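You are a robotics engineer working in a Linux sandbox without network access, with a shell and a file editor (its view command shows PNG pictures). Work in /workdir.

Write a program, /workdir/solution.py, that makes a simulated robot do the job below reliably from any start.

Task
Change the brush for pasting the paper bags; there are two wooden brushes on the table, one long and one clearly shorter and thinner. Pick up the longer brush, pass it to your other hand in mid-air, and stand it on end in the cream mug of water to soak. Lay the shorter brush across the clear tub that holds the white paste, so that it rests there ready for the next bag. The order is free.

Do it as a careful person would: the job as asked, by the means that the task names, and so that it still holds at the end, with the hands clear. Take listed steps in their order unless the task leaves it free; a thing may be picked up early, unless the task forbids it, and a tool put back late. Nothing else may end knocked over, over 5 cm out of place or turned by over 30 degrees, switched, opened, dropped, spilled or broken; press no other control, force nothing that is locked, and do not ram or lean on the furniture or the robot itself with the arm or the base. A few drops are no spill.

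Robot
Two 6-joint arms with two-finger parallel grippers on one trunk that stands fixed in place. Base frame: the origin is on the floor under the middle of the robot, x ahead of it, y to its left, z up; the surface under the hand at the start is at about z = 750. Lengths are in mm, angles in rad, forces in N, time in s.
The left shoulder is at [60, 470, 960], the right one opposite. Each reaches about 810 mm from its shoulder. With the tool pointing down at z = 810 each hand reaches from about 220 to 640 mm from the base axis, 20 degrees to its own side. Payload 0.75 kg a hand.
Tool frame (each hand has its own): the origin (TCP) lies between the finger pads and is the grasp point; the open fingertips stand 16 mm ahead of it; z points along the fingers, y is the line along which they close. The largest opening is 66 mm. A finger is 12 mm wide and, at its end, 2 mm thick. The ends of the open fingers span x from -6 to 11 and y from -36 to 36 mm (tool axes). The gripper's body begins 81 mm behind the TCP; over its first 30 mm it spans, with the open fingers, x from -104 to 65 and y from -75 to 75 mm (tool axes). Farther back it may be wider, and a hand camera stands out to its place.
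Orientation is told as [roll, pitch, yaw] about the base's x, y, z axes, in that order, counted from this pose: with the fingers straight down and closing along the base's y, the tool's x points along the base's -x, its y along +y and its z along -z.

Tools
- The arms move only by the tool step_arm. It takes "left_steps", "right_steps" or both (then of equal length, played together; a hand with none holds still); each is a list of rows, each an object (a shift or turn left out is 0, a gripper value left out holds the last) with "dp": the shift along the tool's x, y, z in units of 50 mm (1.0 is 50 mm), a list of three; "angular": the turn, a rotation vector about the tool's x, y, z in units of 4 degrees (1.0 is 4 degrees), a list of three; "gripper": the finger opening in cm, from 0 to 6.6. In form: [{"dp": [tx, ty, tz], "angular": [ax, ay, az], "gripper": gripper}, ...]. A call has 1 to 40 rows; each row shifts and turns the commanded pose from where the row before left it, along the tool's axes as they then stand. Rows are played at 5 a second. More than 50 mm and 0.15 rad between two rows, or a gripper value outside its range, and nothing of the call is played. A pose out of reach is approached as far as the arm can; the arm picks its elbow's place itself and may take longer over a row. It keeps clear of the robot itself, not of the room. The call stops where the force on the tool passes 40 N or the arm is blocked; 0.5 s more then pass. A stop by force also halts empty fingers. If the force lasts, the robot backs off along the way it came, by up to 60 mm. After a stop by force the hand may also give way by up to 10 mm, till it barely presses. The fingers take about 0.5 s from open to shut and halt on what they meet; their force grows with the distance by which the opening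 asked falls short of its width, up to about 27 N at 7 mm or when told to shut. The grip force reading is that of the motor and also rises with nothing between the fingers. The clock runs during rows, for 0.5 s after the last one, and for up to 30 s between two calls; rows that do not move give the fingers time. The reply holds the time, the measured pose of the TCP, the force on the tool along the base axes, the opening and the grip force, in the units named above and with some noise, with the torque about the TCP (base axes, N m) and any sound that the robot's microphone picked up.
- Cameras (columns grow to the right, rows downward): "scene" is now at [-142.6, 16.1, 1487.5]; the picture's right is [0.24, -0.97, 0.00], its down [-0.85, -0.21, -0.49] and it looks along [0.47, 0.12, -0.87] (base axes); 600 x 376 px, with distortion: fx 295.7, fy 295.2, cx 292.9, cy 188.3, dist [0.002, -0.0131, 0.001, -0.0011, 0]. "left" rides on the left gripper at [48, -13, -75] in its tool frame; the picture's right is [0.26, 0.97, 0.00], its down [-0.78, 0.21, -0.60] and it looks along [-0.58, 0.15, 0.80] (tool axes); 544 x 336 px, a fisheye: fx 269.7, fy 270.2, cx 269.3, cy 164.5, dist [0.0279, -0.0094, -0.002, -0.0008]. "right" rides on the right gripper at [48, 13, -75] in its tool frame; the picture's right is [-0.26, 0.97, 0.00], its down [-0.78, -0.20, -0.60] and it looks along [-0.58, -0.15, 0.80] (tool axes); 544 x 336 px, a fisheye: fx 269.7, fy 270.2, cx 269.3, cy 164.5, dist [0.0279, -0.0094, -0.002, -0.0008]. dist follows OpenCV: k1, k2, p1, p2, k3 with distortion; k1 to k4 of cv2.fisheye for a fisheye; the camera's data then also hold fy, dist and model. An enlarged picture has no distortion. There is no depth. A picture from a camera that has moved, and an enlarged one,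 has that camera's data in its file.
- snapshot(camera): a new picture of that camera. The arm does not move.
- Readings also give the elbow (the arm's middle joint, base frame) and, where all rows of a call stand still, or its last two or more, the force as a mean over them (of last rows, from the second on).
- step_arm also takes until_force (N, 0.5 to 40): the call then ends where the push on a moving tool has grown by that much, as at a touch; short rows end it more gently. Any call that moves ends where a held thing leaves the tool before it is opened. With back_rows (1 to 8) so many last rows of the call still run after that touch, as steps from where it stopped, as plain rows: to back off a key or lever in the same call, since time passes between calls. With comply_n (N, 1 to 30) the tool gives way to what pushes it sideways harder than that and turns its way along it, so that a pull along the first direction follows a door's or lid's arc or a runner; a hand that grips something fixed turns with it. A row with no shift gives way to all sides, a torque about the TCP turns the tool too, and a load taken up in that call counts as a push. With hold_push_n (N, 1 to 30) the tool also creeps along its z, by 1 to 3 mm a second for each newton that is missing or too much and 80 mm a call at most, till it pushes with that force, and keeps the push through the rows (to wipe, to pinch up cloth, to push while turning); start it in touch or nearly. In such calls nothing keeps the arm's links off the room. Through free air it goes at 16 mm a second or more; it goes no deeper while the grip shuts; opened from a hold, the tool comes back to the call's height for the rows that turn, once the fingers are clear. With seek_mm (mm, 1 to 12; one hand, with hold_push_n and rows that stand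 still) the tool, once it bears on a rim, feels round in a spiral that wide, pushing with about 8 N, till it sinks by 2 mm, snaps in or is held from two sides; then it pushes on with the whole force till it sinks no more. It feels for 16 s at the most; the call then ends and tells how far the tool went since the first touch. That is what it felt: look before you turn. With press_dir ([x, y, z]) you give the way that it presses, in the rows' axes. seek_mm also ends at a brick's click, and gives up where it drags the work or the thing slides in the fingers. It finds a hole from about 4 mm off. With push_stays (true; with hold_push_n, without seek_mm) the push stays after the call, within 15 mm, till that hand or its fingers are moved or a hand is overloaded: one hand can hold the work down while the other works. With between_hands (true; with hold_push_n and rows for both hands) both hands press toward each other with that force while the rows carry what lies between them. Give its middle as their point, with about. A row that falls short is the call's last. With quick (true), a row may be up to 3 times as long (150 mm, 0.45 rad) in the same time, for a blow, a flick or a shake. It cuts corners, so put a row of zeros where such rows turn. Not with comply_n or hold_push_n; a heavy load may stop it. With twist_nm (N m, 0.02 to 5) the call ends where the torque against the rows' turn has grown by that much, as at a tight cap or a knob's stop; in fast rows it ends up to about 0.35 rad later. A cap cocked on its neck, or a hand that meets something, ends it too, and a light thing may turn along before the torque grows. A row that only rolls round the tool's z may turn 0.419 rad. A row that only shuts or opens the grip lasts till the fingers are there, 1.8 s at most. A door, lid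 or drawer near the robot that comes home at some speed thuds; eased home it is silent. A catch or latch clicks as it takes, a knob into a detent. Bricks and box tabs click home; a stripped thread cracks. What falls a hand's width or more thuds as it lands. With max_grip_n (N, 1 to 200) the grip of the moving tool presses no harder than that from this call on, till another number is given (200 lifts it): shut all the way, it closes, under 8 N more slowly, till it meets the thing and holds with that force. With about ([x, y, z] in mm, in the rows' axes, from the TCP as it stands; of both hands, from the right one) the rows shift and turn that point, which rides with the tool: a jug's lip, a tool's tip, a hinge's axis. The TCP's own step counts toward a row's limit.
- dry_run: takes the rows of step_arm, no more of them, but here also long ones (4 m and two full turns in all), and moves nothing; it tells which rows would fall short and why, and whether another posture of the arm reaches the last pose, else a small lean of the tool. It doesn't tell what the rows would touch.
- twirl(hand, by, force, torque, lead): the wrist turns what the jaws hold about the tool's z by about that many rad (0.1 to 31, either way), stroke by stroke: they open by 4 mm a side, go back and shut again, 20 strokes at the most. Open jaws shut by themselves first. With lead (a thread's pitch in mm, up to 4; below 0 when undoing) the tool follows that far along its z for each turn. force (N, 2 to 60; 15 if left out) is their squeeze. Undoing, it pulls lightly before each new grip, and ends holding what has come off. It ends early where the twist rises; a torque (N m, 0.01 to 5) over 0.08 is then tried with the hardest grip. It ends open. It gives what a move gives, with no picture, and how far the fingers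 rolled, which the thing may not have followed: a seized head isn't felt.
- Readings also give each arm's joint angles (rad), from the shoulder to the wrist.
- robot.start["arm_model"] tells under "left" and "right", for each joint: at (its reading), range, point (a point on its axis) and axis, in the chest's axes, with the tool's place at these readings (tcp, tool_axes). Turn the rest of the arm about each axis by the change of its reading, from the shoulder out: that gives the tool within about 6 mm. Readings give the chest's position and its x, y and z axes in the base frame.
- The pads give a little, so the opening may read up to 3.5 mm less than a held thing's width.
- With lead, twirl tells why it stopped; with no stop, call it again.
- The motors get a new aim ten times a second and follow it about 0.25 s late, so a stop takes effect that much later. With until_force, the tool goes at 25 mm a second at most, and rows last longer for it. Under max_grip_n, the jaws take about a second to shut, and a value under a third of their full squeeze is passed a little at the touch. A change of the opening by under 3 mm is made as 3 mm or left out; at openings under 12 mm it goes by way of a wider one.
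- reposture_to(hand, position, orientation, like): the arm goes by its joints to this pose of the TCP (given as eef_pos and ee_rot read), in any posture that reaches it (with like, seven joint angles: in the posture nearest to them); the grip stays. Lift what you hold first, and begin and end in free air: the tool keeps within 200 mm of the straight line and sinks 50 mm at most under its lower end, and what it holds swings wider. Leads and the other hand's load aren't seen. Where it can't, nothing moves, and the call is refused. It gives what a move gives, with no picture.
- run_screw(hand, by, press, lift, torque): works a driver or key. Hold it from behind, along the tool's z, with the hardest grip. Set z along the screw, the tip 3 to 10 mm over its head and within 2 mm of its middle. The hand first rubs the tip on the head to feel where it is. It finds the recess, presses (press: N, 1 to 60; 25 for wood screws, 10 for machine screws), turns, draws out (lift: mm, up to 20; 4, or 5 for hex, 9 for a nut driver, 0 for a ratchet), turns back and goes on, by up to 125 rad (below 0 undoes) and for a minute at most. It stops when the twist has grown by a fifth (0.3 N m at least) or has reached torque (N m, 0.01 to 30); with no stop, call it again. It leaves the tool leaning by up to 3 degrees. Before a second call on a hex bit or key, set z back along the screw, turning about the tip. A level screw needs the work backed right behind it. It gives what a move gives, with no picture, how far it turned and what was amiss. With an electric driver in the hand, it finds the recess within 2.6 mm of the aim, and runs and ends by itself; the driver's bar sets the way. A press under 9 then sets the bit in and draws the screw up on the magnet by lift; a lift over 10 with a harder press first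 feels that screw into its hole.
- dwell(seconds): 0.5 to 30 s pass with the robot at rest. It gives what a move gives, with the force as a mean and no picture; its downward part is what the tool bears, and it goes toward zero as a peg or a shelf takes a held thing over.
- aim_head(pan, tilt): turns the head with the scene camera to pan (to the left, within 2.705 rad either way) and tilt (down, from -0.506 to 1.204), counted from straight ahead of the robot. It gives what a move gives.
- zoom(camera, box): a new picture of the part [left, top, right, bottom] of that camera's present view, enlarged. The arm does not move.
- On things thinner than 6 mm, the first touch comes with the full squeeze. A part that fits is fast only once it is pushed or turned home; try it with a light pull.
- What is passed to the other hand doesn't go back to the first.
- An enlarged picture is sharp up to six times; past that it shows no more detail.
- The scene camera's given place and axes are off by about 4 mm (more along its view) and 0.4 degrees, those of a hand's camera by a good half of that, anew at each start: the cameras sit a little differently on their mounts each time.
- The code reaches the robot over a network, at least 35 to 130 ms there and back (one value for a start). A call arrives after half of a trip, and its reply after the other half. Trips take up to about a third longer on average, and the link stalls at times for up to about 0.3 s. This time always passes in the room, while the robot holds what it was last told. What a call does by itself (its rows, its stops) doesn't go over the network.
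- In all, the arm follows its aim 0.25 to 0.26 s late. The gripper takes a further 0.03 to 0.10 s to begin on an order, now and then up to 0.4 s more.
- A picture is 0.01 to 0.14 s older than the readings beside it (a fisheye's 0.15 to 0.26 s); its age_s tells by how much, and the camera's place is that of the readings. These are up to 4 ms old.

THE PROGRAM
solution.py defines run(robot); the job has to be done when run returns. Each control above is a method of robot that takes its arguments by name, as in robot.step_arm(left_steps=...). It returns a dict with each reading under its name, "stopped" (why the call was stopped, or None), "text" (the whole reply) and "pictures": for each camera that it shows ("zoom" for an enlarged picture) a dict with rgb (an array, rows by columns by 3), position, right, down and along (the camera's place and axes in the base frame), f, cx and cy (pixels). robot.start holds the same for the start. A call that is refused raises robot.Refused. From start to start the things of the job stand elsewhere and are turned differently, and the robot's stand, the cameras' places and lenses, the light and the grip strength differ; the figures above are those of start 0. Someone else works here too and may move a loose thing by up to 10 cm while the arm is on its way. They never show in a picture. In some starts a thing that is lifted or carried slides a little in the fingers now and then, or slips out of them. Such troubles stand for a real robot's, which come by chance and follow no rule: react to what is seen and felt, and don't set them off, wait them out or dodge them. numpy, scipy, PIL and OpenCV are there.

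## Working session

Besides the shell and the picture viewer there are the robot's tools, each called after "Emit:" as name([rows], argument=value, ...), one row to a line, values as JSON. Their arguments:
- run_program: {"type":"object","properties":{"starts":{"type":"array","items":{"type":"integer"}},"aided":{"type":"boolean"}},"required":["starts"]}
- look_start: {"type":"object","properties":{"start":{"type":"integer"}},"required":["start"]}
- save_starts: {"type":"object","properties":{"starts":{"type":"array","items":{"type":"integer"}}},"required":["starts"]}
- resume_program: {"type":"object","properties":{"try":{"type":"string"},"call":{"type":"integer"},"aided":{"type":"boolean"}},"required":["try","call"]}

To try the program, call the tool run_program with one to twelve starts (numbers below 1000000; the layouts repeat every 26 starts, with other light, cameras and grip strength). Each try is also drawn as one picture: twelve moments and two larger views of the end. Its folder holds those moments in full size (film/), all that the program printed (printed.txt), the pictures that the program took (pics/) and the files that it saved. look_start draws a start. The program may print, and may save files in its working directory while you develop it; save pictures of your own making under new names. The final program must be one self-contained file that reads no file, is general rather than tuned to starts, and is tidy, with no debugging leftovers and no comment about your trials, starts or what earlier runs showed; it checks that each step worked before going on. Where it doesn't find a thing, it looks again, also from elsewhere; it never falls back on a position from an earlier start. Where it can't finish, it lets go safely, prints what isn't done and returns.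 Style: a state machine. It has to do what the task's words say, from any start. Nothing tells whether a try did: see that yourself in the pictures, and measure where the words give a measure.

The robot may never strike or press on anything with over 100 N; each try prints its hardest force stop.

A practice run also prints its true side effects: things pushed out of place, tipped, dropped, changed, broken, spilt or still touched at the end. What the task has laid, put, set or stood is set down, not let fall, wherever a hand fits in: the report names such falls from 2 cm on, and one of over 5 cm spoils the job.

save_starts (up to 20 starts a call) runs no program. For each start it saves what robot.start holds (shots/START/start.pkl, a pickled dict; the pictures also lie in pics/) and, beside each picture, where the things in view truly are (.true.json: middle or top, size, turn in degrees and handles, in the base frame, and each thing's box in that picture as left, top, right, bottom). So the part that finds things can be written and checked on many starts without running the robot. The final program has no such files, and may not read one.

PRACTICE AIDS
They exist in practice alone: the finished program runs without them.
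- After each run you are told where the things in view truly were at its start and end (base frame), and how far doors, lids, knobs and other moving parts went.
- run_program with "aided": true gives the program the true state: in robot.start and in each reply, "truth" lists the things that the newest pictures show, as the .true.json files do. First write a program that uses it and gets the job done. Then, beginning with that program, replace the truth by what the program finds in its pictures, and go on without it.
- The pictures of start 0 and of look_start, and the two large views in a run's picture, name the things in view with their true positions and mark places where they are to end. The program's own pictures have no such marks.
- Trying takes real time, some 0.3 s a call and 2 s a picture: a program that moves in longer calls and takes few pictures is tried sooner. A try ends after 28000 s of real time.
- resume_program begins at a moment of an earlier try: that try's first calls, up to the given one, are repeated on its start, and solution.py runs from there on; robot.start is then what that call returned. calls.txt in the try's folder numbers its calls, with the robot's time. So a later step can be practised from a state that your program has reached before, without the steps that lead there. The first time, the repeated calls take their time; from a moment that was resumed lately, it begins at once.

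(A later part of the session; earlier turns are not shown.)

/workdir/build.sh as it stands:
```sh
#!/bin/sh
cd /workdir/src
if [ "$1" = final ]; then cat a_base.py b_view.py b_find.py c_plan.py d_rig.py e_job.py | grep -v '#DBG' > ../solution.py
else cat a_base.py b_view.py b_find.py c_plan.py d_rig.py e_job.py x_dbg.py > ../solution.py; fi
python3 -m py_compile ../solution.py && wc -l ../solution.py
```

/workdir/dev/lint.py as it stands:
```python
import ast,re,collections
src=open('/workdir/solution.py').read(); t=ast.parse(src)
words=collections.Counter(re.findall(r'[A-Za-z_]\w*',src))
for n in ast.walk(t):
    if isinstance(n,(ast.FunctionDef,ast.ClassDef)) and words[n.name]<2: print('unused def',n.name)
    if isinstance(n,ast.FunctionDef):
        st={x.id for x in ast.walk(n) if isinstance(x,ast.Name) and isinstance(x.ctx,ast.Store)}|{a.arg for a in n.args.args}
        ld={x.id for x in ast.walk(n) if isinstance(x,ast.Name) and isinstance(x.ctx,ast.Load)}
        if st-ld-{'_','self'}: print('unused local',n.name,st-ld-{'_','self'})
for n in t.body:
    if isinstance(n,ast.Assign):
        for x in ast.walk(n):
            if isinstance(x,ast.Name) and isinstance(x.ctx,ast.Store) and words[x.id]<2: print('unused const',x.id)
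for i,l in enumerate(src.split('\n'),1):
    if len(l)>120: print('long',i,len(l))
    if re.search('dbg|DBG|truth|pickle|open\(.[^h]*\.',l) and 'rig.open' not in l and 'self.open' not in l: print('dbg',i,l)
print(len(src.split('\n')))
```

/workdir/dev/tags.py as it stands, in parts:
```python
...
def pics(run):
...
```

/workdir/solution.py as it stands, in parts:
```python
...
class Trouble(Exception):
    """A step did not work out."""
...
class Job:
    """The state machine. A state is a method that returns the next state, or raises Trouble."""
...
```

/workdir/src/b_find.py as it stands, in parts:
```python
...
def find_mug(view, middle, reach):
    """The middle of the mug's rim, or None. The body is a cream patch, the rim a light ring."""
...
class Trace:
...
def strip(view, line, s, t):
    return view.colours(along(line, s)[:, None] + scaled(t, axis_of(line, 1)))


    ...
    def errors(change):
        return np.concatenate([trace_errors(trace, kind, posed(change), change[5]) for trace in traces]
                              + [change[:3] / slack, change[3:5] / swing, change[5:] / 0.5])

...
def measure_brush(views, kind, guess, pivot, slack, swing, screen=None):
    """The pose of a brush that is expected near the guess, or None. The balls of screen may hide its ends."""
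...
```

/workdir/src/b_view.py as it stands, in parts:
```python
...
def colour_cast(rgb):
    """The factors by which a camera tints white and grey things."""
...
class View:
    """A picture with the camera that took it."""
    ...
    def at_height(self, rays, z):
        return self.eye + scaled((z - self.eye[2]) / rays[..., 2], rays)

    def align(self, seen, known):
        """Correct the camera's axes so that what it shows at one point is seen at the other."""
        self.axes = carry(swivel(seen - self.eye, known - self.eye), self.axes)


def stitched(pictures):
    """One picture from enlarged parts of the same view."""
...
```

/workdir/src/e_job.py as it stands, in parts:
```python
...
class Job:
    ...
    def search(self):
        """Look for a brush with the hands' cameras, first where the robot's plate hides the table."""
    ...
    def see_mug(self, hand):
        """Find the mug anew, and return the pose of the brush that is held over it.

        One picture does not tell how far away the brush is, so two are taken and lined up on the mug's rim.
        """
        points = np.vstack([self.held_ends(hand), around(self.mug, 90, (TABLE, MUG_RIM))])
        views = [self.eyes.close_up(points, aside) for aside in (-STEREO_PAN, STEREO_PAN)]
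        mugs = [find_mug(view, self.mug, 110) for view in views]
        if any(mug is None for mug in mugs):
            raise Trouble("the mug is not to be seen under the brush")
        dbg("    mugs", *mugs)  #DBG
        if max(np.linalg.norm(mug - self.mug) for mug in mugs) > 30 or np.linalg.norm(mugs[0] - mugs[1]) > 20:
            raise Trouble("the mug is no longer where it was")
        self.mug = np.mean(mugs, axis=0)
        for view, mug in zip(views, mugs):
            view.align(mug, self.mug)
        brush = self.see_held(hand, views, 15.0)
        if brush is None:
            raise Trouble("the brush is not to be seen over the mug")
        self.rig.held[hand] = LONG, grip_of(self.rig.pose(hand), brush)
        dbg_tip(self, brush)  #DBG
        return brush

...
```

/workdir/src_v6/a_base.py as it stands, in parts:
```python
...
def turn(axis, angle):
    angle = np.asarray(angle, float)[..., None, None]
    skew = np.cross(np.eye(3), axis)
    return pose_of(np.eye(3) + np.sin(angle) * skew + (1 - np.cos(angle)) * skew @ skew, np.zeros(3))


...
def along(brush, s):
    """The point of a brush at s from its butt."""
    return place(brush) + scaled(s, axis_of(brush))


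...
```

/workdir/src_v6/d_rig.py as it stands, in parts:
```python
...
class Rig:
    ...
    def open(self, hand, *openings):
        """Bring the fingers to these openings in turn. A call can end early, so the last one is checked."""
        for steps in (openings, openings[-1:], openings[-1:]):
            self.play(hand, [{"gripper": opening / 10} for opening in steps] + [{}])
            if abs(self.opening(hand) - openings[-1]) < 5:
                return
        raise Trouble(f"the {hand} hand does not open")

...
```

```bash
cd /workdir && cat > dev/margins.py <<'E'
import glob,re,sys,numpy as np
from collections import defaultdict
V=defaultdict(list); T=defaultdict(list)
for f in sorted(glob.glob('/workdir/runs/*/dbg.txt')):
    name=f[14:-8]
    if int(name[:3])<int(sys.argv[1]): continue
    st=None; n=0; L=open(f).read().split('\n'); best={}
    for i,l in enumerate(L):
        if l.startswith('STATE'):
            if st=='stand_long': V['stand looks'].append((n,name))
            for k,x in best.items(): V['lying misfit '+k].append((x,name))
            st=l.split()[1]; n=0; best={}
        if m:=re.search(r'mug share ([\d.]+) ring ([\d.]+)',l):
            V[f'-mug share {st}'].append((float(m[1]),name)); V[f'-mug ring {st}'].append((float(m[2]),name)); n+=.5
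        if m:=re.search(r'tub score ([\d.]+)',l): V[f'-tub score {st}'].append((float(m[1]),name))
        if m:=re.search(r'standing score ([\d.]+)',l):
            V['-standing yes' if float(m[1])>.65 else 'standing no'].append((float(m[1]),name))
        if m:=re.search(r'measure n(\d+) whole.* misfit ([\d.]+)',l): V[f'measure misfit {st}'].append((float(m[2]),name))
        if m:=re.search(r'handle \d (\w+) brush .* misfit ([\d.]+)',l): best[m[1]]=min(best.get(m[1],999),float(m[2]))
        if m:=re.search(r' F\[(.*?)\] w([\d.]+) g([\d.-]+)',l):
            V['force'].append((np.linalg.norm(np.array(m[1].split(),float)),name))
            if float(m[3])>10 and float(m[2])<15: V['-held width'].append((float(m[2]),name)); V['held width'].append((float(m[2]),name))
        if 'TROUBLE' in l: T[st+' '+re.sub(r'mid.*','',l.strip()[8:70])].append(name)
for k in sorted(V):
    a=sorted(V[k],reverse=k[0]!='-'); x=np.array([v for v,_ in a])
    print(f'{k:28s} n{len(a):5d} med {np.median(x):5.2f} worst',' '.join(f'{v:.2f}@{n.replace("_start",":")}' for v,n in a[:5]))
for k in sorted(T): print(k,len(T[k]),' '.join(n.replace('_start',':') for n in T[k][:8]))
E
python3 dev/margins.py 28; for r in 026_start65 031_start172 038_start246; do echo $r; sed -n '/STATE pass_on/,/STATE stand_long/p' runs/$r/dbg.txt | grep 'measure\|standoff\|held' | cut -c1-170; done
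```

```text
-held width                  n 1068 med  6.60 worst 0.00@030:148 0.00@030:148 0.00@030:148 0.00@037:233 3.60@029:104
-mug ring stand_long         n  372 med  0.96 worst 0.83@031:185 0.85@031:185 0.85@031:185 0.90@035:185 0.90@035:185
-mug ring survey             n  199 med  0.95 worst 0.89@031:185 0.89@031:185 0.90@031:185 0.90@035:185 0.91@035:185
-mug share stand_long        n  372 med  0.92 worst 0.78@031:185 0.80@031:156 0.81@037:217 0.82@031:165 0.82@037:222
-mug share survey            n  199 med  0.91 worst 0.80@037:222 0.81@041:1023 0.82@037:222 0.83@031:165 0.83@031:165
-standing yes                n  135 med  1.00 worst 0.99@031:176 0.99@041:1023 1.00@028:102 1.00@028:102 1.00@028:128
-tub score lay_narrow        n  120 med  0.96 worst 0.54@031:177 0.62@030:145 0.70@031:177 0.72@028:102 0.72@028:180
-tub score survey            n  199 med  0.87 worst 0.52@031:177 0.60@031:177 0.64@031:177 0.68@028:128 0.69@028:102
force                        n 3297 med 10.77 worst 32.34@031:178 31.37@028:180 30.56@028:180 30.55@028:180 30.55@028:180
held width                   n 1068 med  6.60 worst 8.90@037:233 8.90@037:233 8.90@037:233 8.90@037:233 8.90@037:233
lying misfit long            n   64 med 14.60 worst 21.10@038:260 21.10@031:156 20.80@035:160 20.80@031:160 19.40@031:172
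lying misfit narrow          n  141 med  3.90 worst 69.50@030:149 67.40@037:227 64.70@029:123 62.40@029:123 28.60@031:177
measure misfit lay_narrow    n  118 med 12.75 worst 48.20@030:148 42.10@028:180 40.10@037:211 34.90@028:81 29.90@041:1030
measure misfit pass_on       n  294 med 14.75 worst 44.50@037:229 41.80@030:140 40.30@031:177 38.90@038:246 38.50@030:148
measure misfit pick_long     n  201 med 11.40 worst 46.50@037:217 29.80@030:141 29.50@029:113 28.00@038:238 27.40@031:177
measure misfit pick_narrow   n  234 med  3.90 worst 62.70@037:227 31.00@038:238 27.80@031:185 27.30@030:136 26.90@037:210
measure misfit stand_long    n  186 med  4.60 worst 30.00@030:145 29.70@038:239 26.20@030:135 14.90@028:128 14.80@031:173
stand looks                  n   62 med  3.00 worst 5.00@028:180 4.00@037:227 4.00@037:221 4.00@031:173 4.00@029:123
standing no                  n   64 med  0.00 worst 0.06@031:165 0.05@038:234 0.05@031:156 0.04@029:104 0.03@037:228
give_up there is no free place for the long brush 1 029:113
lay_narrow hook 2 029:107 029:123
lay_narrow the narrow brush slipped out of the left hand 1 030:148
pick_long no hand can take the long brush as it lies 1 028:154
pick_long replan  2 029:113 041:1023
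pick_long the left arm finds no free way 1 041:1023
pick_narrow the left hand's camera does not find the narrow brush 4 028:128 035:149 038:238 038:242
pick_narrow the narrow brush is no longer where it was 7 030:132 030:140 030:148 031:172 031:185 037:210 037:227
pick_narrow the narrow brush slipped out of the left hand 2 030:148 037:233
stand_long hook 2 029:104 029:113
stand_long the right arm did not get where it was sent 1 031:185
026_start65
    measure n29 whole[1 0] misfit 6.7 bias 0.16 d [ 7.2 -2.3 -6.6] a [ 1.  -3.6]
  standoff 65.0 error [ 8.7 -1.5 -5.9] moved [0.7 8.2 5.8]
    measure n31 whole[1 0] misfit 25.4 bias -0.08 d [-0.8 -0.4  0.2] a [-0.6 -2.5]
  standoff 28.0 error [ 0.5 -1.7 -0.3] moved [0.4 8.4 5.5]
    measure n34 whole[1 0] misfit 19.7 bias 0.07 d [ 4.  -0.3  0.6] a [0.6 4.7]
  standoff 0 error [-0.6 -2.6  0.7] moved [0.1 8.6 5.1]
    measure n51 whole[0 0] misfit 33.3 bias -0.38 d [-9.6  2.5  1.9] a [ 0.1 -4.1]
  held mid[480.3 -12.6 977.1] yaw32.8 el3.6 TRUE [488.0, -17.0, 960.0] yaw30.0 el3 foot947.0
    measure n64 whole[0 1] misfit 25.4 bias -0.38 d [-4.5 37.7  6.5] a [4.5 3.3]
  standoff 65.0 error [  4.6 -34.8   6.7] moved [ -5.2   4.3 -37.9]
    measure n67 whole[0 1] misfit 11.3 bias -0.13 d [-0.3  0.2 13.7] a [-1.3 -2.6]
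  standoff 65.0 error [ 1.   2.3 12.8] moved [-13.5  15.1 -38.1]
    measure n75 whole[0 1] misfit 14.6 bias -0.19 d [ 5.3 -6.4 -7.4] a [0.  2.9]
  standoff 28.0 error [-0.7  7.9 -7.8] moved [ -9.1   9.  -31.6]
    measure n76 whole[0 1] misfit 12.0 bias -0.15 d [ 4.2 -0.4 -1.8] a [0.5 0.8]
  standoff 28.0 error [-0.3  1.3 -4.6] moved [ -7.9   7.4 -31.1]
    measure n82 whole[0 1] misfit 17.2 bias -0.10 d [ 3.1 -2.3  0.2] a [-0.1 -0.4]
  standoff 0 error [-0.9  2.   3.2] moved [ -8.    7.6 -28.9]
031_start172
    measure n57 whole[0 1] misfit 17.9 bias -0.05 d [-4.1  3.1  1.6] a [-2.9  1.5]
  held mid[362.3 -97.6 930.5] yaw31.0 el-2.6 TRUE [374.0, -95.0, 926.0] yaw30.0 el6 foot903.0
    measure n76 whole[0 1] misfit 12.8 bias -0.49 d [12.2 -3.1 -7.9] a [0.2 2.8]
  standoff 65.0 error [-12.1   2.5  -9.2] moved [14.7 -0.4  2.6]
    measure n75 whole[0 1] misfit 15.9 bias -0.60 d [12.3 -0.6 -3.6] a [0.7 2.7]
  standoff 28.0 error [-0.7  0.3 -4.8] moved [17.2 -3.7  3.4]
    measure n84 whole[0 1] misfit 15.0 bias -0.58 d [14.2  0.6  1.5] a [ 0.4 -0.3]
  standoff 0 error [-23.    1.    4.5] moved [37.4 13.1  1.2]
    measure n77 whole[0 1] misfit 18.1 bias -0.32 d [ 5.6  0.9 -0.4] a [0.6 0.6]
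  standoff 0 error [-1.  -1.9 -0.2] moved [37.6 12.7  0.4]
038_start246
    measure n47 whole[0 1] misfit 38.9 bias -0.18 d [6.7 2.8 1.8] a [-5.9  1.1]
  held mid[369.2 -89.1 923.1] yaw33.4 el-4.7 TRUE [371.0, -85.0, 922.0] yaw34.0 el5 foot903.0
    measure n80 whole[0 1] misfit 12.7 bias -0.49 d [12.  -8.8 -7.3] a [1.1 1.8]
  standoff 65.0 error [-9.4  4.9 -4.7] moved [14.6  0.9  7.8]
    measure n77 whole[0 1] misfit 11.2 bias -0.54 d [10.2 -1.9 -0.7] a [0.4 1.4]
  standoff 28.0 error [ 1.2  3.8 -1.7] moved [15.3  0.2  9.7]
    measure n84 whole[0 1] misfit 12.9 bias -0.53 d [12.6 -0.2  0.1] a [0.5 0.8]
  standoff 0 error [-20.8   2.1   3.4] moved [33.4 13.9  7.4]
    measure n81 whole[0 1] misfit 12.1 bias -0.31 d [ 5.6 -1.4  0.5] a [0.1 0.3]
  standoff 0 error [0.1 1.9 0.4] moved [33.2 14.3  8.8]
```

```bash
cd /workdir && python3 - <<'E'
p='src/e_job.py'; s=open(p).read()
old='''        if max(np.linalg.norm(mug - self.mug) for mug in mugs) > 30 or np.linalg.norm(mugs[0] - mugs[1]) > 20:
            raise Trouble("the mug is no longer where it was")
        self.mug = np.mean(mugs, axis=0)
'''
new='''        middle = np.mean(mugs, axis=0)  # a camera that sits askew on its mount errs in opposite ways in the two
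        if np.linalg.norm(middle - self.mug) > 25 or np.linalg.norm(mugs[0] - mugs[1]) > 55:
            raise Trouble("the mug is no longer where it was")
        self.mug = middle
'''
assert s.count(old)==1; open(p,'w').write(s.replace(old,new))
E
./build.sh final; cp solution.py dev/sol_now.py; ./build.sh; grep -n 'dbg_guess' src/*.py | head
```

```text
1576 ../solution.py
1657 ../solution.py
src/b_find.py:234:    dbg_guess(kind.name, guess, pivot, slack, swing, screen)  #DBG
src/x_dbg.py:41:def dbg_guess(*a):
```

Emit:
run_program(starts=[1038], aided=true)

```text
start 1038: the program ran to its end; ended at 170 s after 101 calls; force stops 0; side effects: none; picture: runs/043_start1038/film.png
truly, at the start (base frame, mm): paste brush middle [614.0, 163.0, 811.0], turned 64.0 degrees; mug middle [639.0, -74.0, 797.0], turned 169.0 degrees; narrow brush middle [463.0, -25.0, 755.0], turned 58.0 degrees; paste tub middle [629.0, 164.0, 778.0], turned -81.0 degrees; starch paste middle [624.0, 177.0, 769.0]
truly, at the end (base frame, mm): paste brush middle [698.0, -126.0, 898.0], turned 129.0 degrees; mug middle [639.0, -74.0, 797.0], turned 169.0 degrees; narrow brush middle [638.0, 186.0, 810.0], turned 178.0 degrees; paste tub middle [629.0, 164.0, 778.0], turned -81.0 degrees; paper sheet under the former middle [566.0, 492.0, 751.0], its own corners [[413.0, 718.0, 750.0], [424.0, 249.0, 751.0], [719.0, 289.0, 751.0], [708.0, 710.0, 750.0]], 100% lying open; half-made paper bag middle [568.0, 458.0, 754.0]; card mat middle [575.0, 462.0, 750.0], its own corners [[438.0, 691.0, 750.0], [426.0, 238.0, 750.0], [709.0, 251.0, 750.0], [725.0, 668.0, 750.0]], 100% lying open
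Done.
```

```bash
cd /workdir && grep 'TIPERR\|STATE\|plan\|TROUBLE\|standoff' runs/043_start1038/dbg.txt | cut -c1-150; cat > dev/mount.py <<'E'
"""Stereo tip estimate and overview under added mount errors."""
import sys, glob, json, pickle, numpy as np
from PIL import Image
from scipy.spatial.transform import Rotation
from multiprocessing import Pool
sys.path.insert(0,'/workdir/dev')
import sol_now as S
np.set_printoptions(precision=1,suppress=True,linewidth=200)
def meta(f): return json.load(open(f[:-4]+'.json'))
def load(f):
    c=meta(f); c['rgb']=np.array(Image.open(f).convert('RGB')); return c
def records(d):
    out=[]; f=open(d+'/log.pkl','rb')
    while True:
        try: out.append(pickle.load(f))
        except EOFError: return out
def skew(c,rv,dp):
    """the same error of the mount, in the head's axes"""
    c=dict(c); eye=np.array(c['position']); off=eye-S.NECK
    pan=np.arctan2(off[1],off[0]); H=(S.turn(S.Z,pan)@S.turn(S.Y,0.7))[:3,:3]
    R=Rotation.from_rotvec(H@rv).as_matrix()
    for k in ('right','down','along'): c[k]=R@np.array(c[k])
    c['position']=eye+H@dp; return c
def one(d):
    rec=records(d); pics=[r for r in rec if isinstance(r,dict)]; guesses={r[1]:r[2] for r in rec if not isinstance(r,dict)}
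    fs=[f for f in sorted(glob.glob(d+'/pics/*.png')) if not f.split('/')[-1].startswith('000')]
    cast=S.colour_cast(load(d+'/pics/000_scene.png')['rgb'])
    idx=[i for i in guesses if pics[i]['tag']=='stand_long'][1]
    raw=[load(f) for f in fs[idx-1:idx+1]]; over=S.stitched([load(f) for f in fs[:4]])
    rng=np.random.default_rng(1); out=[]
    for k in range(9):
        rv=np.radians(0.45)*rng.normal(size=3)*(k>0); dp=np.array([8,4,4])*rng.normal(size=3)*(k>0)
        v=S.View(skew(over,rv,dp),cast); m0=S.find_mug(v,v.at_height(v.axes[2],750)+90*S.X,(320,520))
        vs=[S.View(skew(c,rv,dp),cast) for c in raw]; ms=[S.find_mug(v,m0,110) for v in vs]
        mid=np.mean(ms,0)
        for v,m in zip(vs,ms): v.align(m,mid)
        _,g,pivot,slack,swing,screen=guesses[idx]
        b=S.measure_brush(vs,S.LONG,g,pivot,slack,swing,screen)
        tip=S.along(b,341)-mid if b is not None else np.full(3,np.nan)
        if k==0: t0=tip
        else: out.append([np.linalg.norm(mid-m0),np.linalg.norm(ms[0]-ms[1]),np.linalg.norm((tip-t0)[:2]),abs((tip-t0)[2])])
    return d[-13:],np.array(out)
with Pool(2) as p:
    for n,o in p.map(one,['/workdir/runs/043_start1038']+sorted(glob.glob('/workdir/runs/038_*'))[:5]):
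        print(n,'max: mean shift, pair gap, tip xy, tip z',o.max(0),'median',np.median(o,0))
E
python3 dev/mount.py
```

```text
STATE survey t0 cpu1
STATE pick_long t6 cpu2
  plan left cost 2.2+0.2 s 45 z [ 0.5 -0.2 -0.8]
  standoff 65.0 error [-2.1 -1.1 -1.6] moved [ 1.5 -2.4  2.3]
  standoff 28.0 error [ 0.5  1.4 -3.8] moved [-0.2 -1.5  3.9]
  standoff 0 error [-0.5  0.   3.1] moved [ 0.  -1.6  2.7]
STATE pass_on t25 cpu3
  plan cost 3.0 s 45
  standoff 65.0 error [ 2.8 -2.1  3.4] moved [-1.9  4.2 -0.5]
  standoff 28.0 error [ 0.4  3.7 -0.2] moved [-1.9  3.4  0.9]
  standoff 0 error [ 2.6  0.4 -3.1] moved [-2.   1.2  2.1]
STATE stand_long t52 cpu4
  plan cost 1.4 s 109
  TIPERR [10.9  0.3  0.6] true [-4.7 -5.2 61.8]
  TIPERR [ 1.6 -0.6  7.2] true [-14.4   0.9  20.3]
  TIPERR [2.2 1.5 6.8] true [-1.5 -2.8 11.8]
  TIPERR [-3.   2.7  1.4] true [-11.5  15.4 -88.7]
STATE survey t102 cpu7
STATE pick_narrow t108 cpu8
  plan left cost 4.0+6.0 s 135 z [ 0.1 -0.4 -0.9]
  standoff 65.0 error [ 2.7 -0.1 -0.8] moved [-0.1 -2.4  1.3]
  standoff 28.0 error [0.1 0.7 0. ] moved [-1.  -2.   1.7]
  standoff 0 error [0.3 3.9 3.4] moved [-1.3 -1.8  1.8]
STATE lay_narrow t129 cpu9
  plan cost 6.1 s 139 grip [129.4   0.   64.6] [-0.9 -0.  -0.4]
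STATE survey t162 cpu10
043_start1038 max: mean shift, pair gap, tip xy, tip z [ 9.3 62.6  2.6  5. ] median [ 4.4 26.7  1.1  2. ]
/038_start234 max: mean shift, pair gap, tip xy, tip z [ 9.4 41.2  3.2  9. ] median [ 4.1 19.8  0.8  2.5]
/038_start235 max: mean shift, pair gap, tip xy, tip z [11.4 31.6  1.5  5.9] median [ 5.3 14.   0.5  1.9]
/038_start238 max: mean shift, pair gap, tip xy, tip z [ 7.4 42.4  3.2  9.1] median [ 3.9 15.2  0.8  2.3]
/038_start239 max: mean shift, pair gap, tip xy, tip z [ 8.3 35.4  2.8  7.5] median [3.9 6.3 0.9 2.1]
/038_start241 max: mean shift, pair gap, tip xy, tip z [14.7 42.   1.3  6.5] median [ 7.  19.4  0.9  1.8]
```

```bash
cd /workdir && ./build.sh && cat >> solution.py <<'E'

_line_up, _count = Job.line_up, Counter()
def _hooked(self, hand, kind, pose, grip):
    result = _line_up(self, hand, kind, pose, grip)
    if self.rig.held and _count['pass'] < 2:
        _count['pass'] += 1
        raise Trouble("hook")
    return result
Job.line_up = _hooked
E
python3 -m py_compile solution.py
```

```text
1657 ../solution.py
```

Emit:
run_program(starts=[246,1023,1017], aided=true)

```text
start 246: the program ran to its end; ended at 231 s after 140 calls; force stops 0; side effects: none; picture: runs/044_start246/film.png
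truly, at the start (base frame, mm): paste brush middle [414.0, 63.0, 811.0], turned 64.0 degrees; mug middle [448.0, -184.0, 797.0], turned 87.0 degrees; narrow brush middle [221.0, -20.0, 755.0], turned -92.0 degrees; paste tub middle [429.0, 64.0, 778.0], turned -81.0 degrees; starch paste middle [424.0, 77.0, 769.0]; half-made paper bag middle [368.0, 358.0, 754.0]; card mat middle [375.0, 362.0, 750.0], its own corners [[238.0, 591.0, 750.0], [226.0, 138.0, 750.0], [509.0, 151.0, 750.0], [525.0, 568.0, 750.0]], 100% lying open; paper sheet under the former middle [366.0, 392.0, 751.0], its own corners [[213.0, 618.0, 750.0], [224.0, 149.0, 751.0], [519.0, 189.0, 751.0], [508.0, 610.0, 750.0]], 100% lying open; cardboard former middle [453.0, 359.0, 753.0], turned -90.0 degrees; bone folder middle [442.0, -289.0, 753.0], turned -18.0 degrees
truly, at the end (base frame, mm): paste brush middle [502.0, -235.0, 898.0], turned 148.0 degrees; mug middle [448.0, -184.0, 797.0], turned 87.0 degrees; narrow brush middle [416.0, 63.0, 810.0], turned 10.0 degrees; paste tub middle [429.0, 64.0, 778.0], turned -81.0 degrees; paper sheet under the former middle [366.0, 392.0, 751.0], its own corners [[213.0, 618.0, 750.0], [224.0, 149.0, 751.0], [519.0, 189.0, 751.0], [508.0, 610.0, 750.0]], 100% lying open; half-made paper bag middle [368.0, 358.0, 754.0]; card mat middle [375.0, 362.0, 750.0], its own corners [[238.0, 591.0, 750.0], [226.0, 138.0, 750.0], [509.0, 151.0, 750.0], [525.0, 568.0, 750.0]], 100% lying open; cardboard former middle [453.0, 359.0, 753.0], turned -90.0 degrees; bone folder middle [442.0, -289.0, 753.0], turned -18.0 degrees; paper bag middle [475.0, 711.0, 752.0]; paper bag middle [500.0, 750.0, 782.0]; paper bag middle [478.0, 758.0, 775.0]; paper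 bag middle [479.0, 753.0, 771.0]; paper bag middle [492.0, 755.0, 778.0]; paper bag middle [478.0, 750.0, 768.0]; paper bag middle [473.0, 749.0, 764.0]
pass_on: hook
pass_on: hook
Done.

start 1023: the program ran to its end; ended at 243 s after 151 calls; force stops 0; side effects: none; picture: runs/044_start1023/film.png
truly, at the start (base frame, mm): paste brush middle [408.0, -178.0, 811.0], turned 19.0 degrees; mug middle [258.0, -360.0, 797.0], turned -135.0 degrees; narrow brush middle [257.0, -181.0, 755.0], turned 50.0 degrees; paste tub middle [419.0, -187.0, 778.0], turned -126.0 degrees; bone folder middle [179.0, -446.0, 753.0], turned -63.0 degrees; spare blank middle [456.0, -509.0, 752.0], its own corners [[516.0, -268.0, 752.0], [213.0, -559.0, 752.0], [397.0, -750.0, 752.0], [700.0, -459.0, 752.0]], 100% lying open; spare blank middle [458.0, -505.0, 751.0], its own corners [[516.0, -264.0, 751.0], [215.0, -557.0, 751.0], [400.0, -747.0, 751.0], [701.0, -454.0, 751.0]], 100% lying open; spare blank middle [458.0, -508.0, 750.0], its own corners [[519.0, -267.0, 750.0], [215.0, -557.0, 750.0], [398.0, -749.0, 751.0], [702.0, -459.0, 750.0]], 100% lying open; spare blank middle [464.0, -503.0, 751.0], its own corners [[516.0, -261.0, 751.0], [223.0, -561.0, 751.0], [412.0, -746.0, 751.0], [706.0, -446.0, 751.0]], 100% lying open; spare blank middle [458.0, -514.0, 750.0], its own corners [[506.0, -271.0, 750.0], [217.0, -575.0, 750.0], [410.0, -758.0, 750.0], [699.0, -453.0, 750.0]], 100% lying open; spare blank middle [468.0, -507.0, 751.0], its own corners [[518.0, -264.0, 751.0], [226.0, -566.0, 751.0], [417.0, -750.0, 751.0], [709.0, -448.0, 751.0]], 100% lying open
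truly, at the end (base frame, mm): paste brush middle [336.0, -354.0, 904.0], turned 170.0 degrees; mug middle [258.0, -360.0, 797.0], turned -135.0 degrees; narrow brush middle [427.0, -192.0, 810.0], turned -36.0 degrees; paste tub middle [419.0, -187.0, 778.0], turned -126.0 degrees; spare blank middle [456.0, -509.0, 752.0], its own corners [[516.0, -268.0, 752.0], [213.0, -559.0, 752.0], [397.0, -750.0, 752.0], [700.0, -459.0, 752.0]], 100% lying open; spare blank middle [458.0, -505.0, 751.0], its own corners [[516.0, -264.0, 751.0], [215.0, -557.0, 751.0], [400.0, -747.0, 751.0], [701.0, -454.0, 751.0]], 100% lying open; spare blank middle [458.0, -508.0, 750.0], its own corners [[519.0, -267.0, 750.0], [215.0, -557.0, 750.0], [398.0, -749.0, 751.0], [702.0, -459.0, 750.0]], 100% lying open; spare blank middle [458.0, -514.0, 750.0], its own corners [[506.0, -271.0, 750.0], [217.0, -575.0, 750.0], [410.0, -758.0, 750.0], [699.0, -453.0, 750.0]], 100% lying open; spare blank middle [464.0, -503.0, 751.0], its own corners [[516.0, -261.0, 751.0], [223.0, -561.0, 751.0], [412.0, -746.0, 751.0], [706.0, -446.0, 751.0]], 100% lying open; spare blank middle [468.0, -507.0, 751.0], its own corners [[518.0, -264.0, 751.0], [226.0, -566.0, 751.0], [417.0, -750.0, 751.0], [709.0, -448.0, 751.0]], 100% lying open; bone folder middle [179.0, -446.0, 753.0], turned -63.0 degrees; starch paste middle [424.0, -169.0, 772.0]
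pass_on: hook
pass_on: hook
Done.

start 1017: the program ran to its end; ended at 224 s after 127 calls; force stops 0; side effects: none; picture: runs/044_start1017/film.png
truly, at the start (base frame, mm): paste brush middle [264.0, 338.0, 811.0], turned 109.0 degrees; mug middle [412.0, 158.0, 797.0], turned -135.0 degrees; narrow brush middle [239.0, 183.0, 755.0], turned 138.0 degrees; paste tub middle [282.0, 349.0, 778.0], turned -35.0 degrees; starch paste middle [273.0, 355.0, 769.0]; cardboard former middle [67.0, 574.0, 753.0], turned -45.0 degrees; card mat middle [9.0, 521.0, 750.0], its own corners [[-249.0, 586.0, 750.0], [63.0, 258.0, 750.0], [253.0, 467.0, 750.0], [-30.0, 773.0, 750.0]], 100% lying open; paper sheet under the former middle [-18.0, 536.0, 751.0], its own corners [[-286.0, 587.0, 750.0], [53.0, 264.0, 751.0], [233.0, 501.0, 751.0], [-72.0, 791.0, 750.0]], 100% lying open; small paper sheet middle [395.0, 639.0, 751.0], its own corners [[292.0, 634.0, 751.0], [379.0, 537.0, 751.0], [498.0, 644.0, 751.0], [411.0, 741.0, 751.0]], 100% lying open; small paper sheet middle [395.0, 642.0, 751.0], its own corners [[293.0, 630.0, 751.0], [386.0, 539.0, 751.0], [498.0, 653.0, 751.0], [405.0, 744.0, 751.0]], 100% lying open; small paper sheet middle [395.0, 644.0, 751.0], its own corners [[293.0, 632.0, 751.0], [386.0, 542.0, 751.0], [497.0, 657.0, 751.0], [404.0, 747.0, 751.0]], 100% lying open; small paper sheet middle [402.0, 641.0, 750.0], its own corners [[299.0, 634.0, 750.0], [388.0, 539.0, 750.0], [505.0, 648.0, 750.0], [416.0, 744.0, 750.0]], 100% lying open; spare blank middle [574.0, 393.0, 751.0], its own corners [[331.0, 446.0, 751.0], [631.0, 152.0, 751.0], [817.0, 341.0, 751.0], [517.0, 635.0, 751.0]], 100% lying open; spare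 blank middle [578.0, 397.0, 751.0], its own corners [[334.0, 447.0, 751.0], [637.0, 156.0, 751.0], [821.0, 346.0, 751.0], [519.0, 638.0, 751.0]], 100% lying open; spare blank middle [576.0, 387.0, 751.0], its own corners [[335.0, 445.0, 751.0], [628.0, 145.0, 751.0], [818.0, 330.0, 751.0], [524.0, 630.0, 751.0]], 100% lying open; spare blank middle [580.0, 386.0, 752.0], its own corners [[339.0, 446.0, 752.0], [630.0, 142.0, 752.0], [821.0, 326.0, 752.0], [530.0, 629.0, 752.0]], 100% lying open
truly, at the end (base frame, mm): paste brush middle [471.0, 128.0, 898.0], turned 134.0 degrees; mug middle [411.0, 159.0, 797.0], turned -136.0 degrees; narrow brush middle [271.0, 334.0, 810.0], turned 53.0 degrees; paste tub middle [282.0, 349.0, 778.0], turned -35.0 degrees; starch paste middle [273.0, 355.0, 769.0]; small paper sheet middle [395.0, 639.0, 751.0], its own corners [[292.0, 634.0, 751.0], [379.0, 537.0, 751.0], [498.0, 644.0, 751.0], [411.0, 741.0, 751.0]], 100% lying open; small paper sheet middle [395.0, 642.0, 751.0], its own corners [[293.0, 630.0, 751.0], [386.0, 539.0, 751.0], [498.0, 653.0, 751.0], [405.0, 744.0, 751.0]], 100% lying open; small paper sheet middle [402.0, 641.0, 750.0], its own corners [[299.0, 634.0, 750.0], [388.0, 539.0, 750.0], [505.0, 648.0, 750.0], [416.0, 744.0, 750.0]], 100% lying open; small paper sheet middle [395.0, 644.0, 751.0], its own corners [[293.0, 632.0, 751.0], [386.0, 542.0, 751.0], [497.0, 657.0, 751.0], [404.0, 747.0, 751.0]], 100% lying open; spare blank middle [574.0, 393.0, 751.0], its own corners [[331.0, 446.0, 751.0], [631.0, 152.0, 751.0], [817.0, 341.0, 751.0], [517.0, 635.0, 751.0]], 100% lying open; spare blank middle [578.0, 397.0, 751.0], its own corners [[334.0, 447.0, 751.0], [637.0, 156.0, 751.0],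 [821.0, 346.0, 751.0], [519.0, 638.0, 751.0]], 100% lying open; spare blank middle [576.0, 387.0, 751.0], its own corners [[335.0, 445.0, 751.0], [628.0, 145.0, 751.0], [818.0, 330.0, 751.0], [524.0, 630.0, 751.0]], 100% lying open; spare blank middle [579.0, 388.0, 750.0], its own corners [[338.0, 448.0, 750.0], [628.0, 144.0, 750.0], [820.0, 327.0, 751.0], [530.0, 631.0, 750.0]], 100% lying open; spare blank middle [580.0, 386.0, 752.0], its own corners [[339.0, 446.0, 752.0], [630.0, 142.0, 752.0], [821.0, 326.0, 752.0], [530.0, 629.0, 752.0]], 100% lying open; spare blank middle [585.0, 387.0, 750.0], its own corners [[341.0, 436.0, 750.0], [646.0, 147.0, 750.0], [829.0, 339.0, 750.0], [524.0, 628.0, 750.0]], 100% lying open; cardboard former middle [67.0, 574.0, 753.0], turned -45.0 degrees
pass_on: hook
pass_on: hook
Done.
```

```bash
cd /workdir && ./build.sh final && python3 dev/lint.py 2>/dev/null; grep -c -i 'dbg\|hook\|truth' solution.py; diff solution_final_v1.py solution.py; cp solution.py solution_final_v2.py; md5sum solution.py
```

```text
1576 ../solution.py
1577
0
1442c1442,1443
<         if max(np.linalg.norm(mug - self.mug) for mug in mugs) > 30 or np.linalg.norm(mugs[0] - mugs[1]) > 20:
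---
>         middle = np.mean(mugs, axis=0)  # a camera that sits askew on its mount errs in opposite ways in the two
>         if np.linalg.norm(middle - self.mug) > 25 or np.linalg.norm(mugs[0] - mugs[1]) > 55:
1444c1445
<         self.mug = np.mean(mugs, axis=0)
---
>         self.mug = middle
0cc98046dd1510d4b7eb47d1fb3cd196  solution.py
```

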